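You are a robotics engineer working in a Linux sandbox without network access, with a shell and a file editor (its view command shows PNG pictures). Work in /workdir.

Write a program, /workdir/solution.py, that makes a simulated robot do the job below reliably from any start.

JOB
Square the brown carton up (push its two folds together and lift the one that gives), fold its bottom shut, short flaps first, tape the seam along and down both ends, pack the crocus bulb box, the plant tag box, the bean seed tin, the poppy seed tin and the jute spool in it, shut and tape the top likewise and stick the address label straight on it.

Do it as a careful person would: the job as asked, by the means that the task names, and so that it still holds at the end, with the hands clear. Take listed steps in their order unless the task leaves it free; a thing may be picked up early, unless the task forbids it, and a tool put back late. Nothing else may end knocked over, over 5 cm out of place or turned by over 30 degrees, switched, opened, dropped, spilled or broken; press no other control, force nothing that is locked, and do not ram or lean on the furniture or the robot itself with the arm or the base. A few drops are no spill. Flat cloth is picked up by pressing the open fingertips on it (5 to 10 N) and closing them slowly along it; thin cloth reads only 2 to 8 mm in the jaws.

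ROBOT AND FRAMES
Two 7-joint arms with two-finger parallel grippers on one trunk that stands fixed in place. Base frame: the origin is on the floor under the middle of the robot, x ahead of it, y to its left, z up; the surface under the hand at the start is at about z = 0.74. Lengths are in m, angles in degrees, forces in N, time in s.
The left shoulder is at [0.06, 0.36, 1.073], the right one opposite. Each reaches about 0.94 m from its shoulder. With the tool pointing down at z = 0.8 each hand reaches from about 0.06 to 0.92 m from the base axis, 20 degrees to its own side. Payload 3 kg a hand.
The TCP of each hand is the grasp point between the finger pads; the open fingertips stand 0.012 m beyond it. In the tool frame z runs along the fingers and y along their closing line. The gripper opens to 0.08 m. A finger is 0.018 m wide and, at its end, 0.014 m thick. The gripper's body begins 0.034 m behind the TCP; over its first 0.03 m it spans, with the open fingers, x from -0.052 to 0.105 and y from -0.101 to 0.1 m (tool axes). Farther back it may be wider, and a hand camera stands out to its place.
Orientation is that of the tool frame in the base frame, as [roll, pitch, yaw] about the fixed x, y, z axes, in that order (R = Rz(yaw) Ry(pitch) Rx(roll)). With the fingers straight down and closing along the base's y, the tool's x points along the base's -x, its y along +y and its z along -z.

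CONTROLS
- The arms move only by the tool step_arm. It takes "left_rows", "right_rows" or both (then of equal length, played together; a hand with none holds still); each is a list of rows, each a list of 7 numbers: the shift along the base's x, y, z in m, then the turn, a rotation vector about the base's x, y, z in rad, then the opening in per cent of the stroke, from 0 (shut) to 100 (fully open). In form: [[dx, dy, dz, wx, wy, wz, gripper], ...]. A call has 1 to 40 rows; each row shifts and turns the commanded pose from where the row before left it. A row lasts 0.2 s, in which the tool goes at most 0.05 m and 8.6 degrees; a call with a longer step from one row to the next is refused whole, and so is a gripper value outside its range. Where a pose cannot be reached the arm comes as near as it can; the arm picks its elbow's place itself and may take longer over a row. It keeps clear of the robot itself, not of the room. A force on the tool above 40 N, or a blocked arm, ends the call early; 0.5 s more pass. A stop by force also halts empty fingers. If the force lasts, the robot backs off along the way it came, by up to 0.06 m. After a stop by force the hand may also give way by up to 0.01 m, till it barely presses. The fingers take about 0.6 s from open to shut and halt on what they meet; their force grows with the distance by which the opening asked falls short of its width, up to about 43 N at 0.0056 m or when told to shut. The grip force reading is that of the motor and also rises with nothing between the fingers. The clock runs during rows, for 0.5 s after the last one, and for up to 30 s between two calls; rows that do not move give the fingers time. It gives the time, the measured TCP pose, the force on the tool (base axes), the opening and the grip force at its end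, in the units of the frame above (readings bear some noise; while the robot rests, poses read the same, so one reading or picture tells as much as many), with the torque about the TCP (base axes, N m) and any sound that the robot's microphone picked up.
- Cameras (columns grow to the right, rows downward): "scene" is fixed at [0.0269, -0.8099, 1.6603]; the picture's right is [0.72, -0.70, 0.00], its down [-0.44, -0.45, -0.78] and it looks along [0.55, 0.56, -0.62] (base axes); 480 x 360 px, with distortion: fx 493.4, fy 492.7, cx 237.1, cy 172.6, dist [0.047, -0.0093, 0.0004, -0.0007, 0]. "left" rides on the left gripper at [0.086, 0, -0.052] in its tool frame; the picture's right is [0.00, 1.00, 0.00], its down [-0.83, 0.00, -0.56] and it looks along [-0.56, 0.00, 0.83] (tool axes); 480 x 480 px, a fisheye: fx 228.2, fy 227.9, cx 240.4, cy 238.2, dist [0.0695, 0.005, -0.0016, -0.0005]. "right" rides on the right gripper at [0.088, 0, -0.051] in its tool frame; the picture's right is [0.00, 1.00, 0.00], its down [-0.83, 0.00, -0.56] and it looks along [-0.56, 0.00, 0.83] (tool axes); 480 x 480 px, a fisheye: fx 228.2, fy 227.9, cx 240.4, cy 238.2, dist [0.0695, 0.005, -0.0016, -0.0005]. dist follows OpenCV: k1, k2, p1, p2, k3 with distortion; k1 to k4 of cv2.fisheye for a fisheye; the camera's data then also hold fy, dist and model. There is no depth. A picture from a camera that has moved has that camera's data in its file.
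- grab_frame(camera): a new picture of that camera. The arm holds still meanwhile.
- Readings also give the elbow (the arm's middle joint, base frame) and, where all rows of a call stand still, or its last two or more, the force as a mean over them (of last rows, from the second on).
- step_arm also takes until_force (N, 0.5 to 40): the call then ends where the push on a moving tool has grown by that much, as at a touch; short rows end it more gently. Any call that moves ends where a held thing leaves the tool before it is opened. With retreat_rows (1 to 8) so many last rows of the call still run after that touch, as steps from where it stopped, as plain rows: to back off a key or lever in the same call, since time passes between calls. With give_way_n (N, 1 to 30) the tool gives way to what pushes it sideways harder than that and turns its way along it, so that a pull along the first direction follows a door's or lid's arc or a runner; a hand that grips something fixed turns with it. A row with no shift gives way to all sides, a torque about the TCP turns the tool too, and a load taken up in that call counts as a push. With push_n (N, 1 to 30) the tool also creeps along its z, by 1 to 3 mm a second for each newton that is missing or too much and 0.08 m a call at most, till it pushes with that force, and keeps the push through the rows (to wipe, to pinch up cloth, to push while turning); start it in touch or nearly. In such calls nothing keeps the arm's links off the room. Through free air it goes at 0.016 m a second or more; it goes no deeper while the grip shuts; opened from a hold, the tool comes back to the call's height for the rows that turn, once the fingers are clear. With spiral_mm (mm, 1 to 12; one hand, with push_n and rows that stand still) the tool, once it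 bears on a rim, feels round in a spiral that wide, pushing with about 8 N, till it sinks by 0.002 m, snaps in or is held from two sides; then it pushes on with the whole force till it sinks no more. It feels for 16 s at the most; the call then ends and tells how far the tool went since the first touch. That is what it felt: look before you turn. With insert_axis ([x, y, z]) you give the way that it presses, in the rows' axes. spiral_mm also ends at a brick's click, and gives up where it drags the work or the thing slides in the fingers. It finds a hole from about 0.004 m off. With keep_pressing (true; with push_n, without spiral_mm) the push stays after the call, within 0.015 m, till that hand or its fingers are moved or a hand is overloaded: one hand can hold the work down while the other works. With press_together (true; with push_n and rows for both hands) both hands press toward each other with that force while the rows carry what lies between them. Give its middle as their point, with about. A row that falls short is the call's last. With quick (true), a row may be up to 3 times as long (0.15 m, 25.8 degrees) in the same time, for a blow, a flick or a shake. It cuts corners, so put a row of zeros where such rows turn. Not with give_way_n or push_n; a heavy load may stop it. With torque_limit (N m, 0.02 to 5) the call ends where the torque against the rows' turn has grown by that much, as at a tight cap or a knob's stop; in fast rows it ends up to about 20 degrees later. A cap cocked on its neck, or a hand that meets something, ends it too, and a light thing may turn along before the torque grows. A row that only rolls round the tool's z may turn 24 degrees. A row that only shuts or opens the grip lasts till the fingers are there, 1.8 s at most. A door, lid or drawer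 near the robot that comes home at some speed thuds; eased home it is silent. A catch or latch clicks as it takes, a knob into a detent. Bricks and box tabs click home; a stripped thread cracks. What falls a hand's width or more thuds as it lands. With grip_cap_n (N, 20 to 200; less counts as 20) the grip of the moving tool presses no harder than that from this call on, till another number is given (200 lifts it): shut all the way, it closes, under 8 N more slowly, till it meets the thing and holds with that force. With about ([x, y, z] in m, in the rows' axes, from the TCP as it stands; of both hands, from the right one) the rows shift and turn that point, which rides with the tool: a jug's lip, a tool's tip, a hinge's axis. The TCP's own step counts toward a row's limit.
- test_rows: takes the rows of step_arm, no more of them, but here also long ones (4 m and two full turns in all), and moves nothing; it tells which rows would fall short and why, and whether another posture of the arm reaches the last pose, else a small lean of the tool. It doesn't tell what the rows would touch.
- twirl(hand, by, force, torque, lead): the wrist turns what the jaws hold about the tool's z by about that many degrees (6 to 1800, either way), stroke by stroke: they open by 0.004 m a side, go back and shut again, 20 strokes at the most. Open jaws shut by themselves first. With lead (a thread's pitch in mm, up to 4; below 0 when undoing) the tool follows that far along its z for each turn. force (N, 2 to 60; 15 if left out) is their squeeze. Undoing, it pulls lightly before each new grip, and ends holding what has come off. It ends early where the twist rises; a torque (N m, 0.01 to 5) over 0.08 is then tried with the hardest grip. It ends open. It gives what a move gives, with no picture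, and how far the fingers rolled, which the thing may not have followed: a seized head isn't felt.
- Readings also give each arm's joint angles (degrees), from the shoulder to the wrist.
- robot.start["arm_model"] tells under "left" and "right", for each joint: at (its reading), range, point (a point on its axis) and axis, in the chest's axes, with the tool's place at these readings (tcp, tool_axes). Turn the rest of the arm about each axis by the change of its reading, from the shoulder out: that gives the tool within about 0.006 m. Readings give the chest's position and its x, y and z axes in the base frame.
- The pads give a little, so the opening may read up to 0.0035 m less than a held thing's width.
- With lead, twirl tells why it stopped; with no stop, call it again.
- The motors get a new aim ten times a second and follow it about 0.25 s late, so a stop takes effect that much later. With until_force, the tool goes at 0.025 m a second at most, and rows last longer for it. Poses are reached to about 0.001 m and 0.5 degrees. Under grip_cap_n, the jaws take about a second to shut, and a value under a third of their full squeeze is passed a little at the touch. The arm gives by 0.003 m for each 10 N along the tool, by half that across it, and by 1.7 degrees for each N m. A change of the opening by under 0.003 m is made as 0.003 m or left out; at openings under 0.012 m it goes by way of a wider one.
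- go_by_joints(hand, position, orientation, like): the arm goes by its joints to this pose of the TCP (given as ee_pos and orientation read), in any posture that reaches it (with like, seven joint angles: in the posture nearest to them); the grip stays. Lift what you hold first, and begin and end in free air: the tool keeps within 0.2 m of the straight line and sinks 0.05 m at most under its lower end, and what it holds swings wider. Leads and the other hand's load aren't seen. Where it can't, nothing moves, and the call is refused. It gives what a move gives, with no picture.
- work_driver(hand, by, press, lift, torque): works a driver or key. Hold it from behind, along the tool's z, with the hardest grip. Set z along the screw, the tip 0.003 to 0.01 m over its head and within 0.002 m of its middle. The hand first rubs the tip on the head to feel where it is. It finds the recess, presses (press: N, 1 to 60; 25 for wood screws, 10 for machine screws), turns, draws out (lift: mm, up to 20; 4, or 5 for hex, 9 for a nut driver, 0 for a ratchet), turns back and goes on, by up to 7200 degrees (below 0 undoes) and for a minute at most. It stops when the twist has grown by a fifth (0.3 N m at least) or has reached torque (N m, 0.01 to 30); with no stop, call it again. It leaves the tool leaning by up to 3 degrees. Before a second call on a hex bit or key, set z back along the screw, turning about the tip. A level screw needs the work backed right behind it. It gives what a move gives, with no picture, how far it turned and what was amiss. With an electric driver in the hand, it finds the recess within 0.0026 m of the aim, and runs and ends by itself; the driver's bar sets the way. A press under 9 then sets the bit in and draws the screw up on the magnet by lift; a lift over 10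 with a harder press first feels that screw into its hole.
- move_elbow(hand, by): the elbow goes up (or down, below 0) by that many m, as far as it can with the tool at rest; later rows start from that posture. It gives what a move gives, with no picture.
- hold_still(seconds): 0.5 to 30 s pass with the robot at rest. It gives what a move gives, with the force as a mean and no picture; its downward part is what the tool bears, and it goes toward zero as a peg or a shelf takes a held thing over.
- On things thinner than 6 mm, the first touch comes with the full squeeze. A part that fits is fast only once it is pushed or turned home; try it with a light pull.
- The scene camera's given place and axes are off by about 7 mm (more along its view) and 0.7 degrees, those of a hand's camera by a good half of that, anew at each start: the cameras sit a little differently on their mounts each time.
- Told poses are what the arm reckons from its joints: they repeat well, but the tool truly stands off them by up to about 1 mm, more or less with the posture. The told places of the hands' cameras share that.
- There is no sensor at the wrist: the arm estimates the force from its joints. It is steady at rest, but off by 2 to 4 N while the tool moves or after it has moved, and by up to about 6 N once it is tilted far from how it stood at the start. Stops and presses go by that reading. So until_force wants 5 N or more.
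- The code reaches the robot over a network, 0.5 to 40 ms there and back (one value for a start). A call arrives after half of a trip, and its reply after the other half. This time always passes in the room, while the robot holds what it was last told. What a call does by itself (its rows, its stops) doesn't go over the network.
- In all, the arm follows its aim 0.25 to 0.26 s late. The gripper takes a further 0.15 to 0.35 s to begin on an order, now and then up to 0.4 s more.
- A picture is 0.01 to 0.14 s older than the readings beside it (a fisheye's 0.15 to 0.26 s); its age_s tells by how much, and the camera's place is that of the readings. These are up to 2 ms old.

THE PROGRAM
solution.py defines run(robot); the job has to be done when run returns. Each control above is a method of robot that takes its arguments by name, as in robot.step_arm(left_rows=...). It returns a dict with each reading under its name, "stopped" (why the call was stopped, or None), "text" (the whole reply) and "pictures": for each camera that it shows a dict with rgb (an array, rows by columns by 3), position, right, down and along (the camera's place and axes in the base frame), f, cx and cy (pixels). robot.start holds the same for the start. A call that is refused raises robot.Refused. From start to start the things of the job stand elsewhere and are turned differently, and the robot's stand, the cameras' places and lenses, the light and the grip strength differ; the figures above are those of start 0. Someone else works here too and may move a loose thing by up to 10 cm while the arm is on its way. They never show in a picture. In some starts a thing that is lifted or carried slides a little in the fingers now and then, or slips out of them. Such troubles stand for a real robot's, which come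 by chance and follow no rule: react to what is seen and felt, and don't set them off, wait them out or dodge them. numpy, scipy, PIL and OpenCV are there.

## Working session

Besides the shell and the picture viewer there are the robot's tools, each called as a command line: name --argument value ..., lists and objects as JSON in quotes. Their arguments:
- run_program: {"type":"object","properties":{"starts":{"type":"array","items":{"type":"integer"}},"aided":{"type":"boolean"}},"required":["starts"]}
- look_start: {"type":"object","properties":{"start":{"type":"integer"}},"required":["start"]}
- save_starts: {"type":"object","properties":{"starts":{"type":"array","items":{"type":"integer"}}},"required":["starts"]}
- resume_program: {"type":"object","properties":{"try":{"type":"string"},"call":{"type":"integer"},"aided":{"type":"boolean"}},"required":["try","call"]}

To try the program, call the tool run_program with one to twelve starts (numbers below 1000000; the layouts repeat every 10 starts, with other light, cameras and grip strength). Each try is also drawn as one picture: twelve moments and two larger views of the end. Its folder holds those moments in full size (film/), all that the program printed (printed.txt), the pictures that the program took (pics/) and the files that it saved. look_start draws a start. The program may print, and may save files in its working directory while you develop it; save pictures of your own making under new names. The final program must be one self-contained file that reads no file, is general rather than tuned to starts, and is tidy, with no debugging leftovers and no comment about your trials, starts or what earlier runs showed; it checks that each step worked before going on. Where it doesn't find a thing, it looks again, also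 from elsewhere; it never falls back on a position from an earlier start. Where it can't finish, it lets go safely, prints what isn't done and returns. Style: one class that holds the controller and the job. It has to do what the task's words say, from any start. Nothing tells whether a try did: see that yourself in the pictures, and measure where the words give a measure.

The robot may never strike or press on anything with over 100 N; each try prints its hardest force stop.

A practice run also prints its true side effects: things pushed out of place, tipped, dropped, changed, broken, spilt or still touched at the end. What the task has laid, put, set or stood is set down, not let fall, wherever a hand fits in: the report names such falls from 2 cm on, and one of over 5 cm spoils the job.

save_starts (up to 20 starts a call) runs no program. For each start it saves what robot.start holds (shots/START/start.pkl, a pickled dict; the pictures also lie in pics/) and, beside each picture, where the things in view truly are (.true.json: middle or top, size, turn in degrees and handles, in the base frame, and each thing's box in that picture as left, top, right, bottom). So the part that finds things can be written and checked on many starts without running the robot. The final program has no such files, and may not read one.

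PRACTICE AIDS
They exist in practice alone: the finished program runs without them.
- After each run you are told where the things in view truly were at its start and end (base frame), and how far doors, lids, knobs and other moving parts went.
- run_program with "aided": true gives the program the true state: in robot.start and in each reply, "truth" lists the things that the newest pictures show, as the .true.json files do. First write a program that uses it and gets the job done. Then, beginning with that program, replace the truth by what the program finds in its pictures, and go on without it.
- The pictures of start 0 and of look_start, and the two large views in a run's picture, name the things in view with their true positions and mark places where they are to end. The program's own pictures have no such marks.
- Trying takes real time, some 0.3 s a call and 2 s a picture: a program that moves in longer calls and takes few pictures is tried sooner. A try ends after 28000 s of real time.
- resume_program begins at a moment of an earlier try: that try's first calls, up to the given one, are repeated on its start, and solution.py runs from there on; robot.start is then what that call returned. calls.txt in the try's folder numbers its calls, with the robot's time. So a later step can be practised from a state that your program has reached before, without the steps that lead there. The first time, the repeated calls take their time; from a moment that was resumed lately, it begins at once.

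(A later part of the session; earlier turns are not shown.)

```bash
cd /workdir && cat src/d_see.py && sed -n 1,330p src/e_job.py
```

```text
    # ---------------------------------------------------------------- looking

    def look(self, *hands):
        return [self.robot.grab_frame(camera=hand)["pictures"][hand] for hand in hands]

    @staticmethod
    def overlook(thing, height):
        """Both hands over a thing, with their cameras looking at it from either side."""
        middle = np.clip(axes(thing)[0], (0.6, -0.21, TABLE), (0.66, 0.1, TABLE))
        return {hand: (middle + ACROSS * side * 0.12 + UP * height,
                       pointing(-UP, ACROSS * side), 100) for hand, side in SIDE.items()}

    def survey(self):
        middle = SimpleNamespace(x=0.68, y=-0.14, yaw=0.0)
        self.hop({hand: (np.array([0.62, -0.14 + 0.2 * side, TABLE + 0.34]), DOWN, 100)
                  for hand, side in SIDE.items()}, 0.3)
        views = self.look(*SIDE)
        self.travel(self.overlook(middle, 0.34))
        views += self.look(*SIDE)
        self.find_all(views)
        self.choose_place()

    def see_carton(self, guess):
        top = max(part[:, 2].max() for part in carton_parts(guess)) - TABLE
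        self.travel(self.raised(self.here(*SIDE), top + 0.04))
        for hand in SIDE:
            self.unwind(hand)
        self.travel(self.overlook(guess, max(0.28, top + 0.13)))
        self.carton = self.find_carton(self.look(*SIDE), guess)

    def see_gun(self):
        self.gun = self.find_gun(self.look(RIGHT))

    def see_good(self, name, hand):
        self.goods[name] = self.find_good(self.look(hand), name)

    def see_label(self):
        self.label = self.find_label(self.look(RIGHT))

    # ---------------------------------------------------------------- choosing places

    def surroundings(self, but=None):
        parts = gun_parts(self.gun) + feeder_parts(self.label)
        for name, good in self.goods.items():
            if name != but:
                parts += good_parts(good)
        return parts

    def clearest(self, places, points_at):
        """Of these places, in order of liking, the one where the points stay clearest of things."""
        reliefs = [relief(self.surroundings(), margin) for margin in (0.004, 0.012, 0.024)]
        return min(places, key=lambda place: [hits(points_at(place)) for hits in reliefs])

    @staticmethod
    def footprint(thing, low, high):
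        return (axes(thing)[0] + UP * 0.002
                + filled((*low, 0), (*high, 0)) @ about(UP, thing.yaw).T)

    def choose_place(self):
        """Where the carton is worked on: on the table, clear of things, in reach of both arms."""
        x = max(0.64, self.table_edge + 0.10)
        y = -0.14 + 1.3 * (x - 0.64)
        places = [SimpleNamespace(x=x, y=y + aside, yaw=TAPING_YAW)
                  for aside in (0, 0.02, -0.02, 0.04, 0.06, -0.04, 0.08)]
        self.place = self.clearest(places, lambda place: self.footprint(place, (-0.14, -0.09),
                                                                        (0.14, 0.09)))

    # ---------------------------------------------------------------- squaring up

    def slide_blank(self):
        """Slides the flat carton, under both hands, to where its folds are free to take."""
        blank = self.carton

        def pressing(at, height=0.004):
            foot, along, _ = axes(at)
            return {hand: tips_at(foot - along * side * 0.12 + UP * height,
                                  pointing(-UP, -along * side), 100) for hand, side in SIDE.items()}

        def room(at):
            poses = [pose for angle in (2, 46, 55) for pose in self.on_folds(at, angle, -0.008).values()]
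            return np.vstack([self.footprint(at, (-0.185, -0.125), (0.185, 0.125)),
                              *map(hand_points, poses)])

        x = max(0.645, self.table_edge + 0.12)
        places = [altered(blank, x=x + ahead, y=-0.17 + aside, yaw=-85.0)
                  for ahead in (0, 0.03) for aside in sorted(np.arange(-9, 10) / 100, key=abs)]
        if abs(blank.x - x) < 0.04 and abs(blank.y + 0.17) < 0.09 and abs(blank.yaw + 85) < 9:
            places.insert(0, blank)
        goal = self.clearest(places, room)
        if goal is blank:
            return
        self.hop(pressing(blank, 0.04), 0.25)
        self.move(pressing(blank), speed=0.008)
        self.move(*(pressing(blend(blank, goal, share)) for share in steps(0, 1, 0.2)),
                  speed=0.012, turning=3)
        self.move(pressing(goal, 0.03), speed=0.01)
        self.see_carton(goal)

    @staticmethod
    def on_folds(tube, angle, squeeze):
        """Both hands at the folds of a lying tube that they have sheared to that angle. They lean
        back as the walls rise, and the left one climbs to keep its camera off the table."""
        foot, along, _ = axes(tube)
        right_fold = foot + along * (LONG + WIDE * cosd(tube.shear)) / 2
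        left_fold = right_fold - along * (LONG + WIDE * cosd(angle))

        turn = leaning(-along, np.interp(angle, (35, 55, 70, 100), (0, 24, 28, 52)), -along)
        height = np.interp(angle, (35, 55, 66, 78, 100), (0.002, 0.010, 0.013, 0.028, 0.053))
        push = squeeze - CARD * sind(angle) + max(0, height - 0.004) * cosd(angle) / sind(angle)
        left = (left_fold + along * push + UP * height - turn @ (-HALF_FINGER, 0, TIP), turn, 70)

        turn = leaning(along, np.interp(angle, (28, 62), (0, 25)), along)
        contact = (right_fold + along * (CARD * sind(angle) - squeeze)
                   + UP * (0.005 + WIDE * sind(angle - 2)))
        depth = min(0.012, 0.003 + 0.045 * sind(angle))
        return {LEFT: left, RIGHT: (contact - turn @ (-HALF_FINGER, 0, TIP - depth), turn, 70)}

    def open_tube(self):
        """Pushes the folds together, lifts the right one, and bends the creases past square."""
        if self.carton.shear < 10:
            self.slide_blank()
        tube = self.carton
        first = max(2.0, tube.shear)

        def at(angle):
            return self.on_folds(tube, angle, np.interp(angle, (15, 25, 55), (0.0125, 0.006, 0.002)))

        ready = self.on_folds(tube, first, -0.008)
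        self.hop(shifted(ready, UP * 0.08), 0.25)
        self.approach(ready)
        self.move(at(first), *map(at, steps(first, max(first, 15), 2)), speed=0.005)
        self.move(*map(at, steps(max(first, 15), 100, 4)), speed=0.012, turning=4)
        self.wait(5)
        self.move(*(self.on_folds(tube, angle, -0.001) for angle in steps(100, 50, 5)),
                  self.on_folds(tube, 50, -0.012), speed=0.014, turning=5)
        foot, along, _ = axes(tube)
        x, y, _ = foot + along * (0.036 + WIDE * (cosd(tube.shear) - cosd(56)) / 2)
        self.see_carton(altered(tube, x=x, y=y, shear=56.0))

    def stand_up(self):
        """Pinches the upper bottom flap and tips the tube onto its top end."""
        tube = self.carton
        foot, along, ahead = axes(tube)
        depth = WIDE * sind(tube.shear) + 2 * CARD
        pivot = foot + ahead * HALF_TUBE
        pinch = foot - ahead * (HALF_TUBE - 0.012) + UP * (depth - CARD / 2)
        fingers = (ahead * cosd(25) - along * sind(25)) * cosd(6) - UP * sind(6)
        turn = pointing(fingers, np.cross(UP, fingers))
        goal = self.clearest([altered(tube, stance=UPRIGHT, x=self.place.x, y=self.place.y - aside)
                              for aside in (0.02, 0.04, 0.06)],
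                             lambda at: self.footprint(at, (-0.17, -0.08), (0.17, 0.08)))
        back = axes(goal)[0] - ahead * depth / 2 - pivot

        def tipped(angle, lift=0.003):
            return {RIGHT: (pivot + back * sind(angle) + about(-along, angle) @ (pinch - pivot)
                            + UP * lift, about(-along, angle * 87 / 90) @ turn, 0)}

        taking = {RIGHT: (pinch, turn, 60)}
        self.travel({**self.parked(LEFT), RIGHT: (np.array([0.48, -0.36, 1.05]), DOWN, 60)},
                    shifted(taking, UP * 0.12 - fingers * 0.07), shifted(taking, -fingers * 0.05))
        self.approach(taking)
        self.take("bottom flap", 0.0015, 0.006, RIGHT)
        self.move(*map(tipped, steps(0, 90, 4)), tipped(90, -0.001), speed=0.02, turning=4.1)
        self.grip(35, RIGHT)
        self.move(shifted(self.here(RIGHT), UP * 0.05), speed=0.02)
        self.see_carton(goal)

    @staticmethod
    def pinch_pose(carton, name, camera, offset, lean, opening):
        """A hand on the edge of a flap, off its middle and leaning toward the camera's side."""
        hinge, out = flap_hinge(carton, name)
        along, _ = flap_axes(out, getattr(carton, name))
        return (hinge + camera * offset + along * (FLAP - 0.012),
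                pointing(-along * cosd(lean) - camera * sind(lean), camera), opening)

    def on_long_flaps(self, carton, lift=0.0, opening=0):
        """Each hand on one long flap, at opposite ends so that the hands pass each other."""
        along = axes(carton)[1]
        lean = np.interp(0.16 - WIDE * cosd(carton.shear), (0.04, 0.13), (33, 0))
        return shifted({hand: self.pinch_pose(carton, hand, -along * side, 0.08, lean, opening)
                        for hand, side in SIDE.items()}, UP * lift)

    def guide(self, *phases):
        """Pinches both long flaps, and takes the carton through these phases. Each gives what is
        to change, and for how many seconds that is held."""
        carton = self.carton
        taking = self.on_long_flaps(carton, 0, 45)
        self.hop(drawn_back(taking, 0.045), carton_top(carton)[2] - TABLE + 0.15)
        self.approach(taking)
        self.take("long flap", 0.0015, 0.006, LEFT, RIGHT)
        for changes, seconds in phases:
            goal = altered(carton, **changes)
            lift = 0.0 if "left" in changes else 0.003
            count = max(abs(getattr(goal, key) - getattr(carton, key)) for key in changes) / 5
            self.move(*(self.on_long_flaps(blend(carton, goal, share), lift)
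                        for share in [0, *steps(0, 1, 1 / max(count, 1))]), speed=0.013, turning=5)
            if seconds:
                self.wait(seconds)
            carton = goal
        self.move(self.on_long_flaps(carton), speed=0.005)
        self.grip(40, LEFT, RIGHT)
        self.move(drawn_back(self.aim, 0.045), speed=0.02)
        self.see_carton(carton)

    def square_tube(self):
        """Shears the walls until they stay square, turns the tube into its place, and bends the
        long flaps outward so that the short ones can be reached."""
        self.guide(({"left": 0.0, "right": 0.0}, 0), ({"shear": 134.0}, 25), ({"shear": 90.0}, 0),
                   ({**vars(self.place), "yaw": FOLDING_YAW}, 0),
                   ({"left": -62.0, "right": -62.0}, 5), ({"left": -34.0, "right": -34.0}, 0))

    def raise_long_flaps(self):
        """Brings the long flaps upright: pushed from so low, they would lift the carton."""
        self.guide(({"left": 9.0, "right": 9.0}, 10), ({"left": 0.0, "right": 0.0}, 0),
                   (vars(self.place), 0))

    # ---------------------------------------------------------------- folding

    @staticmethod
    def push_pose(carton, name, angle, radius, lean, opening, gap=0.0, face=1):
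        """A hand whose fingertips push a flap on its outer face, or on its inner one (-1)."""
        hinge, out = flap_hinge(carton, name)
        along, normal = flap_axes(out, angle)
        point = hinge + along * radius + face * normal * (CARD / 2 + gap)
        return tips_on(point, face * normal, leaning(out, lean, out), opening)

    def fold_short_flaps(self):
        """Folds both short flaps in at once, and holds them far past shut so that they stay down."""
        carton = self.carton
        first = min(carton.near, carton.far)

        def at(angle, gap=0.0):
            radius = np.interp(angle, (80, 125, 155), (0.058, 0.040, 0.034))
            lean = np.interp(angle, (0, 70, 125), (0, 14, 4))
            return {hand: self.push_pose(carton, name, angle, radius, lean, 0, gap)
                    for hand, name in ((LEFT, "near"), (RIGHT, "far"))}

        self.travel(self.raised(at(first, 0.018), carton_top(carton)[2] - TABLE + 0.16))
        self.move(at(first, 0.018), speed=0.025)
        self.move(*map(at, [first, *steps(first, 120, 8)]), speed=0.01)
        self.move(*map(at, steps(120, 158, 5)), speed=0.004, until_force=16); self.peek('laid')
        self.wait(15)
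        self.move(*map(at, steps(150, 80, 10)), speed=0.01)
        self.see_carton(altered(carton, near=88.0, far=88.0, left=-40.0, right=-40.0))

    def fold_long_flaps(self):
        """Folds both long flaps over the short ones, and holds them shut until they lean in."""
        carton = self.carton
        first = min(carton.left, carton.right)

        def at(angle, gap=0.0):
            return {hand: self.push_pose(carton, hand, angle, 0.058, 35, 80, gap) for hand in SIDE}

        self.hop(at(first, 0.02), carton_top(carton)[2] - TABLE + 0.12)
        self.move(*map(at, [first, *steps(first, 30, 8)]), speed=0.009)
        self.move(*map(at, steps(30, 90, 8)), at(90, -0.003), speed=0.009)
        self.wait(12)
        self.move(*map(at, steps(90, 45, 8)), speed=0.01)
        self.see_carton(altered(carton, left=53.0, right=53.0, near=89.0, far=89.0))

    # ---------------------------------------------------------------- taping

    @staticmethod
    def gun_grip(gun, opening):
        return axes(gun)[0] + UP * GUN_GRIP_HEIGHT, about(UP, gun.yaw) @ DOWN, opening

    def take_gun(self):
        self.hop(self.raised({RIGHT: self.gun_grip(self.gun, 100)}, 0.23), 0.25)
        self.see_gun()
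        taking = {RIGHT: self.gun_grip(self.gun, 70)}
        self.travel(shifted(taking, UP * 0.05))
        self.approach(taking)
        self.take("tape gun's handle", 0.018, 0.027, RIGHT)
        self.loads[RIGHT] = self.gun_grip(self.gun_home, 0)

    def return_gun(self):
        self.put_down(RIGHT, self.loads[RIGHT])
        self.gun = self.gun_home

    def hold_aside(self, carton, ahead):
        """The left hand presses on the left rim of the shut carton, out of the seam's way."""
        _, along, left = axes(carton)
        holding = {LEFT: tips_on(carton_top(carton) + left * 0.06 + along * ahead - UP * 0.009,
                                 UP, leaning(left, 23, left), 90)}
        self.travel(shifted(holding, left * 0.06 + UP * 0.07), shifted(holding, UP * 0.03))
        self.move(holding, speed=0.007)

    def let_go_aside(self, carton):
        self.move(shifted(self.here(LEFT), UP * 0.03), speed=0.008)
        self.travel(shifted(self.here(LEFT), axes(carton)[2] * 0.1 + UP * 0.06), self.parked(LEFT))

    def tape_seam(self):
        """Runs the gun up the far end, along the seam and down the near end, and cuts the tape."""
        carton = self.carton
        _, along, left = axes(carton)
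        top, end = carton_top(carton), LONG / 2 + CARD

        def roller(ahead, height, slope, aside=0.0):
            turn = pointing(left, UP * sind(slope) - along * cosd(slope))
            return {RIGHT: (top + along * ahead + left * aside + UP * height - turn @ ROLLER, turn, 0)}

        def roll(*stops, **pace):
            self.move(*stops, **pace); self.feel()
            return self.heard("rip")

        holding = {LEFT: tips_on(top - along * 0.085 - UP * 0.009, UP, leaning(-along, 20, -along), 48)}
        self.travel(shifted(holding, UP * 0.09))
        self.move(holding, speed=0.007)
        self.take_gun()
        self.move(shifted(self.here(RIGHT), UP * 0.04), speed=0.012)
        self.travel(self.raised(self.here(RIGHT), 0.3), roller(0.12, 0.1, 70, -0.15),
                    roller(end + 0.035, 0.05, 95), speed=0.03)
        self.move(roller(end + 0.03, -0.06, 100), speed=0.02)
        self.move(roller(end + 0.005, -0.06, 100), speed=0.004); self.feel()
        place, turn = self.measured(RIGHT)
        top = top + along * ((place + turn @ ROLLER - top) @ along - end - ROLLER_RADIUS)

        far = roll(roller(end + 0.003, -0.06, 100), roller(end + 0.003, 0.0, 100), speed=0.005)
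        seam = roll(*(roller(end - 0.004 + 0.007 * cosd(a), 0.007 * sind(a), 100 - a / 3)
                      for a in (30, 60, 90)), speed=0.004)
        seam += roll(roller(0.04, 0.008, 70), speed=0.008)
        self.move(shifted(self.here(LEFT), UP * 0.04), speed=0.008)
        self.move(shifted(self.here(LEFT), left * 0.15 + UP * 0.02))
        self.hold_aside(carton, 0.0)
        seam += roll(roller(0.0, 0.007, 45), roller(0.004 - end, 0.005, 25), speed=0.01)
        seam += roll(*(roller(0.004 - end - 0.013 * sind(a), 0.012 * cosd(a) - 0.006, 25)
                       for a in (30, 60, 90)), roller(-end - 0.008, -0.01, 25), speed=0.004)
        near = roll(roller(-end - 0.003, -0.01, 25), roller(-end - 0.003, -0.058, 25), speed=0.004)
        for slope in (48, 53, 58, 63):
            self.move(roller(-end - 0.006, -0.058, slope), speed=0.005, turning=4); self.feel()
            cut = self.heard("snap")
            if cut:
                break
        print('tape', far, seam, near, cut, slope)
        self.move(roller(-end - 0.04, -0.058, slope), speed=0.008)
        self.move(roller(-end - 0.04, 0.06, 70), speed=0.02)
        self.carton = altered(carton, **dict.fromkeys(FLAPS, 90.0))
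        self.seams += bool(far and seam > 5 and near) or 1
        self.let_go_aside(carton)
        self.move(self.raised(self.here(RIGHT), 0.36), speed=0.02)
        self.return_gun()
        self.see_carton(self.carton)

    # ---------------------------------------------------------------- turning over

    def quarter_turn(self, first, last, opening, squeeze):
        """Takes the carton between the fingertips and tips it away from the robot by a quarter
        turn. First and last tell where it is held: ahead of its place, and over the table."""
        carton, goal = self.carton, altered(self.carton, **vars(self.place))

        def holding(share, gap, lift=0.0):
            foot, along, left = axes(blend(carton, goal, share))
            angle = 90 * share
            point = (foot + along * (first[0] + share * (last[0] - first[0]))
                     + UP * (first[1] * cosd(angle) + last[1] * sind(angle) + lift))
            camera = about(left, angle - 90) @ UP
            return {hand: tips_at(point + left * side * (WIDE / 2 + CARD + gap),
                                  pointing(-left * side, camera), opening)
                    for hand, side in SIDE.items()}

        self.travel(holding(0, 0.07, 0.14), holding(0, 0.03))
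        self.move(holding(0, -squeeze), speed=0.006)
        self.move(*(holding(share, -squeeze, 0.008) for share in [0, *steps(0, 1, 1 / 18)]),
                  speed=0.014, turning=5.1)
        self.move(holding(1, -squeeze), speed=0.004)
        self.move(holding(1, 0.03), speed=0.008)
        self.travel(holding(1, 0.07, 0.14))
        return goal
```

```bash
cd /workdir && sed -n 330,605p src/e_job.py
```

```text
    def tip_on_end(self):
        goal = self.quarter_turn((0.0, 0.15), (0.03, LONG / 2 + CARD), 25, 0.006)
        self.see_carton(altered(goal, stance=ON_END, taped=True, x=goal.x + 0.03 + HALF_TUBE - 0.15 + 0.0,
                                **dict.fromkeys(FLAPS, 0.0)))

    def tip_upright(self):
        goal = self.quarter_turn((-0.085, 0.155), (0.155 - LONG / 2 - CARD, 0.085 + (WALL + CARD) / 2),
                                 60, 0.010)
        self.see_carton(altered(goal, stance=UPRIGHT))

    # ---------------------------------------------------------------- packing

    def spread_long_flaps(self):
        """Bends the long top flaps right down, so that they stay out of the hand's way."""
        carton = self.carton
        first = max(carton.left, carton.right)

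        def at(angle, gap=0.0):
            return {hand: self.push_pose(carton, hand, angle, 0.058, 20, 70, gap, face=-1) for hand in SIDE}

        self.hop(shifted(at(first, 0.009), UP * 0.04), 0.26)
        self.move(at(first, 0.009), speed=0.01)
        self.move(*map(at, [*steps(first, -138, 10), *steps(-138, -50, 12)]), speed=0.012)
        self.see_carton(altered(carton, left=-71.0, right=-71.0))

    def shift_carton(self, goal):
        """Moves the open carton over the table by its two short flaps."""
        carton = self.carton

        def holding(at, lift=0.0, opening=0):
            left = axes(at)[2]
            return shifted({hand: self.pinch_pose(at, name, left * SIDE[hand], 0.055, 0, opening)
                            for hand, name in ((LEFT, "near"), (RIGHT, "far"))}, UP * lift)

        self.hop(holding(carton, 0.05, 35), 0.26)
        self.approach(holding(carton, 0, 35))
        self.take("short flap", 0.0015, 0.006, LEFT, RIGHT)
        self.move(*(holding(blend(carton, goal, share), 0.003) for share in [0, *steps(0, 1, 0.25)]),
                  holding(goal), speed=0.012, turning=3)
        self.grip(35, LEFT, RIGHT)
        self.move(holding(goal, 0.05, 35), speed=0.02)
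        self.see_carton(goal)

    @staticmethod
    def grasps(good, awkward):
        """Ways to take a good from above, each with its cost, its pose, and the good's corners in
        the frame of the hand that has it. Awkward ones only serve to fetch it nearer."""
        tilts = (0, 12, -12) + (24, -24, 36, -36, 48, -48) * awkward
        rolls = (0,) + (10, -10, 20, -20) * awkward
        if good.axis == 2:
            ways = [(spin, 0, good.size[1]) for spin in range(0, 360, 12)]
        else:
            ways = [(good.yaw + quarter * 90, askew, good.size[1 - quarter % 2])
                    for quarter in range(4) for askew in (0, 14, -14) + (28, -28, 42, -42) * awkward]
        top = axes(good)[0] + UP * (good.size[2] / 2 + 0.006 if good.axis == 0 else good.size[2])
        corners = good_parts(good)[0]
        for (spin, askew, width), tilt, roll in itertools.product(ways, tilts, rolls):
            needed = (width + 2 * HALF_FINGER * abs(sind(askew))) / cosd(askew) + abs(roll) * 0.0004
            if needed < STROKE - 0.008:
                square, turn = (about(UP, spin + off) @ DOWN @ about(ACROSS, tilt) @ about(AHEAD, roll)
                                for off in (0, askew))
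                place = top - 0.009 * turn[:, 2] * (1, 1, 0) - UP * abs(tilt) * 0.00012
                cost = abs(tilt) / 8 + abs(askew) / 5 + abs(roll) / 4 + 3 * (width > 0.06) + 0.3 * turn[0, 0]
                yield cost, (place, turn, min(100, (needed + 0.024) / STROKE * 100)), (corners - place) @ square

    def free_grasps(self, carton, good, hands, margin, awkward):
        """The grasps that a hand reaches and that are clear of all else, the easiest first."""
        hits = relief(self.surroundings(but=good.name) + carton_parts(carton), margin)
        for cost, pose, corners in sorted(self.grasps(good, awkward), key=lambda grasp: grasp[0]):
            for hand in hands:
                if all(in_reach(hand, pose[0] + UP * lift, pose[1]) for lift in (0, 0.2)):
                    points = hand_points(pose)
                    overhang = points[:, 0] - 0.3 * (points[:, 2] - TABLE)
                    if not hits(points) and max(overhang) < max(0.89, good.x + 0.045):
                        yield SimpleNamespace(good=good, hand=hand, cost=cost, taking=pose,
                                              corners=corners, spot=None)

    def free_spots(self, good):
        """The two lowest goods go to the ends, where the short flaps dip in when they are
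        folded. The others go to the sides, the last one on top."""
        if good.size[2] < 0.03:
            return [spot for spot in ("near", "far") if not self.spots[spot]]
        empty = [spot for spot in SIDE if not self.spots[spot]]
        return empty or sorted(SIDE, key=lambda spot: (len(self.spots[spot]),
                                                       -self.spots[spot][0].size[0]))[:1]

    def delivery(self, carton, hand, spot, corners):
        """The lowest pose in which a hand can hold a good over its spot in the carton."""
        foot, along, left = axes(carton)
        out = {"near": -along, "far": along, "left": left, "right": -left}[spot]
        under = 2 * CARD + sum(good.size[2] for good in self.spots[spot])
        if spot in ("near", "far"):
            turn, room, farthest, lowest = leaning(-out, 8, -out), LONG / 2, 0.056, 0.072
        else:
            lean = 4 if self.spots[spot] else 15
            turn, room, farthest, lowest = leaning(-out, lean, left * SIDE[hand]), WIDE / 2, 0.036, 0.058
        points = corners @ turn.T
        return (foot + out * min(farthest, room - 0.008 - max(points @ out))
                + UP * max(lowest, under + 0.002 - min(points[:, 2])), turn, 0)

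    def plan_delivery(self, carton, good, hands, margin):
        """The easiest way to pack a good with the carton standing there, or None."""
        for plan in self.free_grasps(carton, good, hands, margin, False):
            for spot in self.free_spots(good):
                place, turn, _ = laying = self.delivery(carton, plan.hand, spot, plan.corners)
                if all(in_reach(plan.hand, place + UP * lift, turn) for lift in (0, 0.17)):
                    return altered(plan, laying=laying, spot=spot)
        return None

    def plan_fetching(self, carton, good, hands, margin):
        """A way to set a good down nearby, where it is easy to pack from, or None."""
        others = self.surroundings(but=good.name) + carton_parts(carton)
        hits, crowds = relief(others, 0.012), relief(others + carton_parts(self.open_carton()), 0.04)
        rests = [altered(good, x=x, y=y, yaw=good.yaw + spin) for spin in (0, 30, -30)
                 for x in np.arange(self.table_edge + 0.07, 0.75, 0.04) for y in np.arange(-0.41, 0.36, 0.04)]
        rests = sorted((rest for rest in rests if not crowds(good_parts(rest)[0])),
                       key=lambda rest: np.hypot(rest.x - good.x, rest.y - good.y))
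        for plan in itertools.islice(self.free_grasps(carton, good, hands, margin, True), 4):
            place, turn, opening = plan.taking
            for rest in rests:
                spin = about(UP, rest.yaw - good.yaw)
                laying = (axes(rest)[0] + spin @ (place - axes(good)[0]), spin @ turn, opening)
                if (all(in_reach(plan.hand, laying[0] + UP * lift, laying[1]) for lift in (0, 0.2))
                        and not hits(hand_points(laying))):
                    after = self.plan_delivery(self.open_carton(), rest, SIDE, 0.02)
                    if after and after.cost < 1:
                        return altered(plan, laying=(*laying[:2], 0), rest=rest)
        return None

    def open_carton(self):
        """The carton as it stands when packing begins."""
        return SimpleNamespace(**vars(self.place), shear=90.0, stance=UPRIGHT, taped=True,
                               near=0.0, far=0.0, left=-65.0, right=-65.0)

    def plan_packing(self):
        """Where the carton has to stand for the next move of a good, and that move."""
        carton, home = self.carton, self.open_carton()
        hits = relief(self.surroundings(), 0.008)
        stands = [altered(carton, x=home.x, y=home.y + aside, yaw=home.yaw)
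                  for aside in (0, 0.04, -0.05, 0.09, -0.1, 0.14, -0.15, 0.2)]
        stands = [carton] + [stand for stand in stands if not any(
            hits(self.footprint(blend(carton, stand, share), (-0.115, -0.08), (0.115, 0.08)))
            for share in (0.4, 0.7, 1))]
        goods = sorted(self.goods.values(), key=lambda good: -good.size[0] * good.size[1])
        awkward = [good for good in goods if not self.plan_delivery(home, good, SIDE, 0.012)]
        for (margin, dearest), stand in itertools.product(((0.012, 6.5), (0.012, 30), (0.004, 30), (0, 30)), stands):
            for planner, choice in ((self.plan_delivery, goods), (self.plan_fetching, awkward)):
                for good in choice:
                    plan = planner(stand, good, SIDE, margin)
                    if plan and plan.cost < dearest:
                        return stand, planner, plan
        raise RuntimeError("no hand can get at the " + " or the ".join(self.goods))

    def move_good(self, planner, plan):
        """Takes a close look at a good, plans its move anew, and carries it out."""
        hand, name = plan.hand, plan.good.name
        other = LEFT if hand == RIGHT else RIGHT
        self.hop({**self.parked(other), **self.raised({hand: (*plan.taking[:2], 100)}, 0.245)}, 0.245)
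        self.see_good(name, hand)
        plan = (planner(self.carton, self.goods[name], [hand], 0.008)
                or planner(self.carton, self.goods[name], [hand], 0.0))
        if not plan:
            return
        print(name[:4], hand, plan.spot, round(plan.cost))
        self.hop(shifted({hand: plan.taking}, UP * 0.05), 0.245)
        self.approach({hand: plan.taking})
        self.take(name, 0.018, 0.078, hand, force=20)
        self.loads[hand] = plan.taking
        self.put_down(hand, plan.laying)
        if plan.spot:
            self.spots[plan.spot].append(self.goods.pop(name))
        else:
            self.goods[name] = plan.rest

    def pack_one(self):
        stand, planner, plan = self.plan_packing()
        if stand is self.carton:
            self.move_good(planner, plan)
            self.see_carton(stand)
        else:
            self.shift_carton(stand)

    # ---------------------------------------------------------------- labelling

    def take_label(self):
        """Pinches the end of the label that stands out from its feeder, and peels it off."""
        def pinching(back, lift, pitch, opening):
            foot, along, left = axes(self.label)
            point = foot - along * (LABEL_LONG / 2 - 0.016 + back) + UP * (LABEL_HEIGHT + lift)
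            return {RIGHT: tips_at(point, leaning(-along, 90 - pitch, -left), opening)}

        self.hop({**self.parked(LEFT), **pinching(0.07, 0.15, 60, 100)}, 0.25)
        self.see_label()
        self.travel(pinching(0.04, 0.04, 42, 32), pinching(0.035, 0, 36, 32), speed=0.02)
        self.move(pinching(0, 0, 36, 32), speed=0.008)
        self.move(pinching(0, 0.007, 36, 14), speed=0.003)
        self.move(pinching(0, 0.013, 36, 0), pinching(0, 0.013, 36, 0), speed=0.003, grip_cap_n=200)
        self.move(pinching(-0.01, 0.06, 36, 0), speed=0.006)
        self.move(pinching(-0.01, 0.14, 40, 0), speed=0.012)

    def stick_label(self):
        """Lays the label along the seam, far edge first, frees the finger and presses it down."""
        carton = self.carton
        _, along, left = axes(carton)
        top = carton_top(carton)

        def laying(slope, lift=0.0, back=0.0, opening=0):
            point = (top + along * (LABEL_LONG / 2 - 0.005 - back) + UP * (0.001 + lift)
                     + 0.076 * (UP * sind(slope) - along * cosd(slope)) + 0.022 * unit(UP - along))
            return {RIGHT: tips_at(point, leaning(-along, 45, -left), opening)}

        self.take_label()
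        self.travel(laying(55, 0.06), speed=0.025)
        self.move(laying(55), speed=0.01)
        self.move(*map(laying, steps(55, 0, 9)), laying(0, -0.002), speed=0.007)
        self.hold_aside(carton, 0.05)
        self.move(laying(0, 0.003, 0, 12))
        self.move(laying(0, 0.003, 0.03, 12), laying(0, 0.04, 0.05, 12), speed=0.004)
        self.let_go_aside(carton)
        for ahead in (0.038, 0.0, -0.038):
            pressing = {RIGHT: tips_at(top + along * ahead - UP * 0.004, pointing(-UP, -along), 40)}
            self.hop(shifted(pressing, UP * 0.025), top[2] - TABLE + 0.05)
            self.move(pressing, speed=0.007)
        self.see_carton(carton)
        self.labelled = True

    # ---------------------------------------------------------------- the job

    def turn_for_folding(self):
        self.shift_carton(altered(self.carton, **{**vars(self.place), "yaw": FOLDING_YAW}))

    def next_step(self):
        """The step that the carton's present state calls for."""
        carton = self.carton
        if carton.stance == LYING:
            return self.open_tube if carton.shear < 45 else self.stand_up
        if carton.stance == ON_END:
            return self.tip_upright
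        if self.seams == 2:
            return self.stick_label
        if self.seams == 1 and not carton.taped:
            return self.tip_on_end
        if self.seams == 1 and self.goods:
            return self.spread_long_flaps if max(carton.left, carton.right) > -50 else self.pack_one
        if min(carton.near, carton.far) < 78:
            if abs(carton.yaw - FOLDING_YAW) > 10 or abs(carton.shear - 90) > 6:
                return self.turn_for_folding if self.seams else self.square_tube
            return self.fold_short_flaps
        if min(carton.left, carton.right) < -12:
            return self.raise_long_flaps
        return self.fold_long_flaps if min(carton.left, carton.right) < 40 else self.tape_seam

    def recover(self):
        for hand in (RIGHT, LEFT):
            self.withdraw(hand)
        self.see_carton(self.carton)
        self.see_all()

    def work(self):
        if self.carton is None:
            self.survey()
        mishaps = 0
        for _ in range(60):
            if self.labelled or mishaps > 3:
                break
            try:
                self.next_step()()
            except RuntimeError as mishap:
                mishaps += 1
                print(mishap); self.mishap()
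                self.recover()


def run(robot):
    Packer(robot).work()
```

```bash
cd /workdir && cat dev/aid.py dev/mk.py dev/off.py dev/plan.py dev/show.sh dev/s.sh dev/conf.py; cat dev/vis.py
```

```text
# ======================================================================= development hooks
import builtins, pickle, base64, sys, traceback, time, json
np.set_printoptions(precision=4, suppress=True, linewidth=200)
_print = builtins.print
def log(*a):
    with open('log.txt', 'a') as f: _print(*a, file=f)
def print(*a):
    _print(*a); log('PRINT', *a)
def short(t):
    if t is None: return 'None'
    return ' '.join('%s=%s' % (k, ('%.4f' % v if k in 'xy' else '%.1f' % v) if isinstance(v, float) else v) for k, v in vars(t).items() if k not in ('size',))

class Spy:
    def __init__(s, robot, n):
        s.r = robot; s.start = robot.start; s.Refused = robot.Refused; s.n = n; s.T = {}; s.fresh = {}; s.npic = 0
        s.note(robot.start)
    def note(s, o):
        for e in o.get('truth') or []:
            k = e['name'].replace('brown carton ', ''); s.T[k] = e; s.fresh[k] = e
    def __getattr__(s, name):
        f = getattr(s.r, name)
        def call(**k):
            o = f(**k); s.n += 1
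            st = [x.name for x in traceback.extract_stack()[:-1] if x.name not in ('move', 'travel', 'hop', 'grip', 'wait', 'unwind', '<listcomp>', 'call')]
            fr = [x for x in traceback.extract_stack()[:-1] if x.name not in ('move', 'travel', 'hop', 'grip', 'wait', 'unwind', '<listcomp>', 'call')][-1]
            if name == 'grab_frame':
                s.note(o); return o
            s.fresh = {}
            extra = [l for l in o['text'].split('\n') if l and not any(l.startswith(x) for x in ('time', 'left_', 'right_', 'chest', 'left joints', 'right joints', 'stops so far'))]
            hs = [h for h in SIDE if h + '_rows' in k or k.get('hand') == h]
            log('  %d %s:%d t%.0f' % (s.n, fr.name, fr.lineno, o['time']), ' | '.join('%s %s F%s w%.1f j%s' % (h[0], np.round(np.array(o[h + '_ee_pos']) * 1000).astype(int).tolist(), np.round(o[h + '_contact_force']).astype(int).tolist(), o[h + '_grip_width'] * 1000, [round(x) for x in o[h + '_joint angles']]) for h in hs).replace(', ', ','), '!! %s' % extra if extra else '')
            return o
        return call

def truth_carton(F, guess):
    wall = dict(right='front', left='back', far='left' if guess.taped else 'right', near='right' if guess.taped else 'left')
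    end = 'top' if guess.taped else 'bottom'
    c = altered(guess)
    for n in FLAPS:
        e = F.get('%s %s flap' % (wall[n], end))
        if e: setattr(c, n, float(e['now']))
    sh = [F[k]['now'] for k in ('left wall', 'right wall') if k in F] + [180 - F[k]['now'] for k in ('back wall',) if k in F]
    if sh: c.shear = float(180 - sh[0] if c.taped else sh[0])
    obs = []
    for i, n in enumerate(hinges(c)):
        for j, k in enumerate(('brown carton' if wall[n] == 'front' else wall[n] + ' wall', '%s %s flap' % (wall[n], end))):
            if k in F: obs.append((3 * i + j, np.array(F[k]['centre'])))
    if len(obs) < 2: return None, None
    def res(v):
        P = carton_parts(altered(c, x=v[0], y=v[1], yaw=v[2]))
        return np.concatenate([P[i].mean(0) - p for i, p in obs])
    r = least_squares(res, [c.x, c.y, c.yaw], x_scale=[0.01, 0.01, 5])
    return altered(c, x=float(r.x[0]), y=float(r.x[1]), yaw=float(r.x[2])), np.abs(r.fun).max()

def truth_good(e, name):
    size = GOODS[name]; axis = None if name.endswith('box') else 2
    if e['tilt'] > 20: log('   TILTED', name, e)
    return SimpleNamespace(name=name, x=e['centre'][0], y=e['centre'][1], yaw=float(e['yaw']), size=size, axis=axis)
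def truth_gun(e):
    h = e['handles'][0]; a = float(e['yaw'])
    return SimpleNamespace(x=h[0] + 0.052 * cosd(a), y=h[1] + 0.052 * sind(a), yaw=a)
def truth_label(e):
    return SimpleNamespace(x=e['centre'][0], y=e['centre'][1], yaw=float(wrap(e['yaw'] + 90, 180)))

class Aided(Packer):
    def peek(s, tag='', cams=('scene',)):
        if tag == 'laid': return log('   laid', [np.round(s.force(h), 1).tolist() for h in SIDE])
        s.robot.fresh = {}
        for c in cams: s.robot.grab_frame(camera=c)
        c, e = truth_carton(s.robot.fresh, s.carton)
        log('PEEK', tag, short(c).replace('stance=upright taped=', 'T'), 'res %s' % (e and round(e, 4)), 'tilt', s.robot.fresh.get('brown carton', {}).get('tilt'), [np.round(s.force(h), 1).tolist() for h in SIDE]); return c
    def mishap(s):
        log('MISHAP', [(x.name, x.lineno) for x in traceback.extract_tb(sys.exc_info()[2])][2:-1])
        for c in ('scene', 'left', 'right'): s.robot.grab_frame(camera=c)
    def see_all(s):
        s.robot.fresh = {}; F = {}
        s.travel({RIGHT: (np.array([0.66, -0.5, 1.02]), DOWN, 100), **s.parked(LEFT)}); v = s.look(*SIDE); s.robot.grab_frame(camera='scene')
        F = s.robot.fresh; s.keep('again', v, carton=s.carton)
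        if 'green tape gun' in F: s.gun = truth_gun(F['green tape gun']); log('  gun', short(s.gun), 'tilt', F['green tape gun']['tilt'], F['green tape gun']['centre'])
        for n in list(s.goods):
            if n in F:
                s.goods[n] = g = truth_good(F[n], n); log('  good', short(g))
                foot, along, left = axes(s.carton); d = axes(g)[0] - foot
                if abs(d @ along) < 0.11 and abs(d @ left) < 0.075: s.spots[(s.free_spots(g) + ['left'])[0]].append(s.goods.pop(n))
    def slack(s, h):
        p, R = s.measured(h); d = (p - s.aim[h][0]) * 1000; w = np.degrees(Rotation.from_matrix(R @ s.aim[h][1].T).as_rotvec())
        log('  %d slack' % s.robot.n, h[0], np.round(d, 1), np.round(w, 1))
    def feel(s, tag=''):
        _, along, left = axes(s.carton); top = carton_top(s.carton)
        p, R = s.measured(RIGHT); c = p + R @ ROLLER - top; f = s.force(RIGHT); g = s.force(LEFT); t = np.array(s.reply['right_torque']); a = s.aim[RIGHT][0] + s.aim[RIGHT][1] @ ROLLER - top
        log('  0 FEEL', tag, np.round(np.array([c @ along, c @ left, c[2]]) * 1000, 1), 'give', np.round(np.array([(c - a) @ along, (c - a)[2]]) * 1000, 1), 'F', np.round([f @ along, f[2]], 1), 'tq %.2f' % (t @ left), 'FL', np.round([g @ along, g[2]], 1), [l for l in s.reply['text'].split('\n') if 'heard' in l])
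    def keep(s, kind, views, **k):
        s.robot.npic += 1
        vs = [{**v, 'rgb': cv2.imencode('.png', np.ascontiguousarray(v['rgb']))[1].tobytes()} for v in views]
        with open('see_%03d_%s.pkl' % (s.robot.n, kind), 'wb') as f: pickle.dump(dict(kind=kind, views=vs, T=s.robot.T, fresh=s.robot.fresh, **k), f)
    def need(s, *names):
        if any(n not in s.robot.fresh for n in names): s.robot.grab_frame(camera='scene')
        for n in names:
            if n not in s.robot.fresh: log('   STALE', n)
    def find_all(s, views):
        T = s.robot.T
        for y in (-0.55, -0.45, -0.65):
            if 'green tape gun' not in T or 'address label' not in T:
                s.travel({RIGHT: (np.array([0.66, y, 1.02]), DOWN, 100)}); s.look(RIGHT)
        for y in (0.1, -0.05):
            if any(n not in T for n in GOODS):
                s.travel({LEFT: (np.array([0.72, y, 1.05]), DOWN, 100), **s.parked(RIGHT)}); s.look(LEFT)
        s.carton, e = truth_carton(T, SimpleNamespace(x=0.66, y=-0.15, yaw=float(T['inside']['yaw']), shear=2.0, stance=LYING, taped=False, **dict.fromkeys(FLAPS, 0.0)))
        s.goods = {n: truth_good(T[n], n) for n in GOODS}
        s.gun = s.gun_home = truth_gun(T['green tape gun']); s.label = truth_label(T['address label'])
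        s.table_edge = 0.558 if abs(s.carton.x - EDGE8[0]) + abs(s.carton.y - EDGE8[1]) < 0.02 else 0.515
        log('SURVEY', short(s.carton), 'edge', s.table_edge, '\n  gun', short(s.gun), '\n  label', short(s.label))
        s.keep('all', views, carton=s.carton)
    def find_carton(s, views, guess):
        c, e = truth_carton(s.robot.fresh, guess)
        if c is None or e > 0.004:
            s.robot.grab_frame(camera='scene'); c, e = truth_carton(s.robot.fresh, guess)
        log('SEE', short(c), 'res %.4f' % e, ' off %.1f %.1f %.1f' % ((c.x - guess.x) * 1000, (c.y - guess.y) * 1000, c.yaw - guess.yaw))
        s.keep('carton', views, guess=guess, carton=c)
        for n, g in list(s.goods.items()):
            if n in s.robot.fresh:
                t = truth_good(s.robot.fresh[n], n); d = np.hypot(t.x - g.x, t.y - g.y)
                if d > 0.003: log('   MOVED', n, '%.3f' % d); s.goods[n] = t
        if e > 0.015: raise SystemExit('carton is not as modelled')
        return c
    def find_gun(s, views):
        s.need('green tape gun'); g = truth_gun(s.robot.T['green tape gun']) if 'green tape gun' in s.robot.fresh else s.gun; log('SEE gun', short(g), 'was', short(s.gun)); s.keep('gun', views, guess=s.gun, gun=g); return g
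    def find_good(s, views, name):
        s.need(name); g = truth_good(s.robot.T[name], name); log('SEE', name, short(g), 'was', short(s.goods[name])); s.keep('good', views, name=name, guess=s.goods[name], good=g); return g
    def find_label(s, views):
        s.need('address label'); g = truth_label(s.robot.T['address label']); log('SEE label', short(g), 'was', short(s.label)); s.keep('label', views, guess=s.label, label=g); return g

def checkpointed(name):
    f = getattr(Packer, name)
    def g(s, *a, **k):
        if not getattr(s, '_depth', 0):
            state = {k: v for k, v in vars(s).items() if k not in ('robot', 'reply')}
            with open('state_%03d.pkl' % s.robot.n, 'wb') as fh: pickle.dump(state, fh)
            log('STEP', name, 'call', s.robot.n)
        s._depth = getattr(s, '_depth', 0) + 1
        try: return f(s, *a, **k)
        finally: s._depth -= 1
    g.__name__ = name; g.__doc__ = f.__doc__
    setattr(Aided, name, g)
for _n in STEPS: checkpointed(_n)

def run(robot):
    p = Aided(Spy(robot, RESUME_CALL))
    if RESUME: vars(p).update(pickle.loads(base64.b64decode(RESUME)))
    if RESUME: PATCH(p)
    try: p.work()
    except BaseException as e:
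        log('EXC', ''.join(traceback.format_exception(e)[-4:]))
        for c in ('scene', 'left', 'right'): p.robot.grab_frame(camera=c)
    log('END', p.robot.n)
"""mk.py [final | RUN CALL]: builds solution.py"""
import sys, glob, base64, os
os.chdir('/workdir')
src = ''.join(open(f).read() for f in sorted(glob.glob('src/*.py')))
if sys.argv[1:] != ['final']:
    state, call = None, 0
    if len(sys.argv) > 2:
        call = int(sys.argv[2]); state = base64.b64encode(open(glob.glob('runs/%s*/state_%03d.pkl' % (sys.argv[1], call))[0], 'rb').read())
    src += '\nRESUME, RESUME_CALL = %r, %d\n' % (state, call) + open('dev/conf.py').read() + open('dev/aid.py').read()
    if os.environ.get('EXP'): src += open('dev/exp.py').read()
open('solution.py', 'w').write(src)
compile(src, 'solution.py', 'exec')
"""offline harness: from off import *"""
import glob, sys, pickle, json, time
sys.path.insert(0, '/workdir/dev')
exec(''.join(open(f).read() for f in sorted(glob.glob('/workdir/src/*.py'))))
np.set_printoptions(precision=3, suppress=True, linewidth=200)
def blank_packer():
    return Packer(SimpleNamespace(start=pickle.load(open('/workdir/shots/0/start.pkl', 'rb'))))
def from_state(run, call):
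    p = blank_packer(); vars(p).update(pickle.load(open(glob.glob('/workdir/runs/%s*/state_%03d.pkl' % (run, call))[0], 'rb'))); return p
from off import *
from lay import things
def setup(k):
    T={**things(k+10),**things(k)}; p=blank_packer(); p.table_edge=0.558 if k==8 else 0.515
    p.goods={n:SimpleNamespace(name=n,x=T[n]['centre'][0],y=T[n]['centre'][1],yaw=float(T[n]['yaw']),size=GOODS[n],axis=None if n.endswith('box') else 2) for n in GOODS}
    p.gun=SimpleNamespace(x=0.68,y=-0.51,yaw=0.0); e=T['address label']; p.label=SimpleNamespace(x=e['centre'][0],y=e['centre'][1],yaw=float(wrap(e['yaw']+90,180)))
    p.choose_place(); return p
def sim(p):
    p.carton=p.open_carton(); out=[]
    for i in range(14):
        if not p.goods: break
        try: stand,planner,plan=p.plan_packing()
        except RuntimeError as e: out.append('FAIL '+str(e)); break
        if stand is not p.carton: p.carton=stand; out.append('[y%.2f]'%stand.y); continue
        n=plan.good.name
        if plan.spot: p.spots[plan.spot].append(p.goods.pop(n)); out.append('%s:%s>%s'%(n[:4],plan.hand[0],plan.spot))
        else: p.goods[n]=plan.rest; out.append('%s:%s(%.0f)~(%.2f,%.2f)'%(n[:4],plan.hand[0],plan.cost,plan.rest.x,plan.rest.y))
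    return ' '.join(out)
if __name__=='__main__':
    for k in range(10):
        p=setup(k); t=time.time(); r=sim(p); print(k,'(%.2f,%.2f)'%(p.place.x,p.place.y),r,'%.0fs'%(time.time()-t))
#!/bin/bash
# show.sh [RUN] [pattern]: log of a run (default: newest), without call lines unless pattern given
r=$(ls -td /workdir/runs/${1}*/ | head -1); echo $r
if [ -z "$2" ]; then grep -v '^  [0-9]' $r/log.txt | cut -c1-${W:-200}; grep '!!' $r/log.txt | cut -c1-300; else grep -E "$2" $r/log.txt | cut -c1-${W:-200}; fi
#!/bin/bash
/workdir/dev/show.sh "$@" | grep -v '^  [0-9].*heard: \(rip\|snap\)[, rip]*.\]' | grep -v STALE | sed 's/stance=upright taped=/T/; s/stance=//; s/shear=/sh/; s/right=/R/; s/left=/L/; s/near=/N/; s/far=/F/; s/x=//g; s/y=//g; s/yaw=//g; s/ axis=[^ ]*//g; s/name=[a-z ]* \(box\|tin\|spool\) //g' | cut -c1-170
EDGE8 = (0.753, -0.151)
STEPS = 'survey open_tube stand_up square_tube fold_short_flaps fold_long_flaps tape_seam tip_on_end tip_upright spread_long_flaps raise_long_flaps pack_one stick_label turn_for_folding'.split()
def PATCH(p):
    pass
import numpy as np, cv2, json, sys, glob, os
def load(path):
    d=json.load(open(path[:-4]+'.json')); d={k:(np.array(v) if isinstance(v,list) else v) for k,v in d.items()}
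    d['rgb']=cv2.imread(path)[:,:,::-1].copy(); return d
def proj(c,P):
    P=np.asarray(P,float); Q=P-c['position']
    x,y,z=Q@c['right'],Q@c['down'],Q@c['along']
    k=c['dist']
    if c['model']=='fisheye':
        r=np.hypot(x,y); t=np.arctan2(r,z); t2=t*t
        s=t*(1+t2*(k[0]+t2*(k[1]+t2*(k[2]+t2*k[3]))))/np.maximum(r,1e-12)
        u,v=x*s,y*s
    else:
        a,b=x/z,y/z; r2=a*a+b*b; f=1+r2*(k[0]+r2*(k[1]+r2*k[4]))
        u=a*f+2*k[2]*a*b+k[3]*(r2+2*a*a); v=b*f+k[2]*(r2+2*b*b)+2*k[3]*a*b
    return np.stack([c['f']*u+c['cx'],c['fy']*v+c['cy']],-1)
def ray(c,uv):
    uv=np.asarray(uv,float); a=(uv[...,0]-c['cx'])/c['f']; b=(uv[...,1]-c['cy'])/c['fy']; k=c['dist']
    if c['model']=='fisheye':
        d=np.hypot(a,b); t=d.copy()
        for _ in range(20):
            t2=t*t; t=d/(1+t2*(k[0]+t2*(k[1]+t2*(k[2]+t2*k[3]))))
        s=np.sin(t)/np.maximum(d,1e-12); x,y,z=a*s,b*s,np.cos(t)
    else:
        x,y=a.copy(),b.copy()
        for _ in range(20):
            r2=x*x+y*y; f=1+r2*(k[0]+r2*(k[1]+r2*k[4]))
            x,y=(a-2*k[2]*x*y-k[3]*(r2+2*x*x))/f,(b-k[2]*(r2+2*y*y)-2*k[3]*x*y)/f
        z=np.ones_like(x)
    return x[...,None]*c['right']+y[...,None]*c['down']+z[...,None]*c['along']
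def onz(c,uv,z):
    d=ray(c,uv); return c['position']+d*((z-c['position'][2])/d[...,2])[...,None]
def ortho(c,o,ex,ey,w,h,res):
    X,Y=np.meshgrid((np.arange(round(w/res))+.5)*res-w/2,(np.arange(round(h/res))+.5)*res-h/2)
    P=np.array(o)+X[...,None]*np.array(ex,float)+Y[...,None]*np.array(ey,float)
    uv=proj(c,P).astype(np.float32)
    return cv2.remap(c['rgb'],uv[...,0],uv[...,1],cv2.INTER_CUBIC)
def save(n,im,s=1):
    if s!=1: im=cv2.resize(im,None,fx=s,fy=s,interpolation=cv2.INTER_CUBIC if s>1 else cv2.INTER_AREA)
    cv2.imwrite('/workdir/v/'+n+'.png',np.ascontiguousarray(im[:,:,::-1]))
def montage(ims,cols):
    H=max(i.shape[0] for i in ims); W=max(i.shape[1] for i in ims)
    rows=(len(ims)+cols-1)//cols; m=np.zeros((rows*H,cols*W,3),np.uint8)
    for k,i in enumerate(ims):
        m[k//cols*H:k//cols*H+i.shape[0],k%cols*W:k%cols*W+i.shape[1]]=i
    return m
def grid(im,x0,y0,res,step):
    im=im.copy();H,W=im.shape[:2]
    for x in np.arange(-1.5,1.5,step):
        u=int((x-x0)/res+W/2)
        if 0<=u<W: im[::3,u]=(0,255,255); cv2.putText(im,'%d'%round(x*1000),(u+2,12),0,0.45,(255,255,0),1)
    for y in np.arange(-1.5,1.5,step):
        v=int(-(y-y0)/res+H/2)
        if 0<=v<H: im[v,::3]=(0,255,255); cv2.putText(im,'%d'%round(y*1000),(2,v-2),0,0.45,(255,255,0),1)
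    return im
if __name__=='__main__':
    # vis.py run cols scale [filter...]
    run=sorted(glob.glob('/workdir/runs/%s*'%sys.argv[1]))[-1] if sys.argv[1]!='last' else sorted(glob.glob('/workdir/runs/*'),key=os.path.getmtime)[-1]
    fs=[f for f in sorted(glob.glob(run+'/pics/*.png')) if not os.path.basename(f).startswith('000')]
    if len(sys.argv)>4: fs=eval('fs[%s]'%sys.argv[4])
    ims=[]
    for f in fs:
        im=cv2.imread(f)[:,:,::-1].copy(); cv2.putText(im,os.path.basename(f)[:-4],(4,14),0,0.5,(255,255,0),1); ims.append(im)
    print(run,[os.path.basename(f)[:-4] for f in fs])
    save('m',montage(ims,int(sys.argv[2])),float(sys.argv[3]))
```

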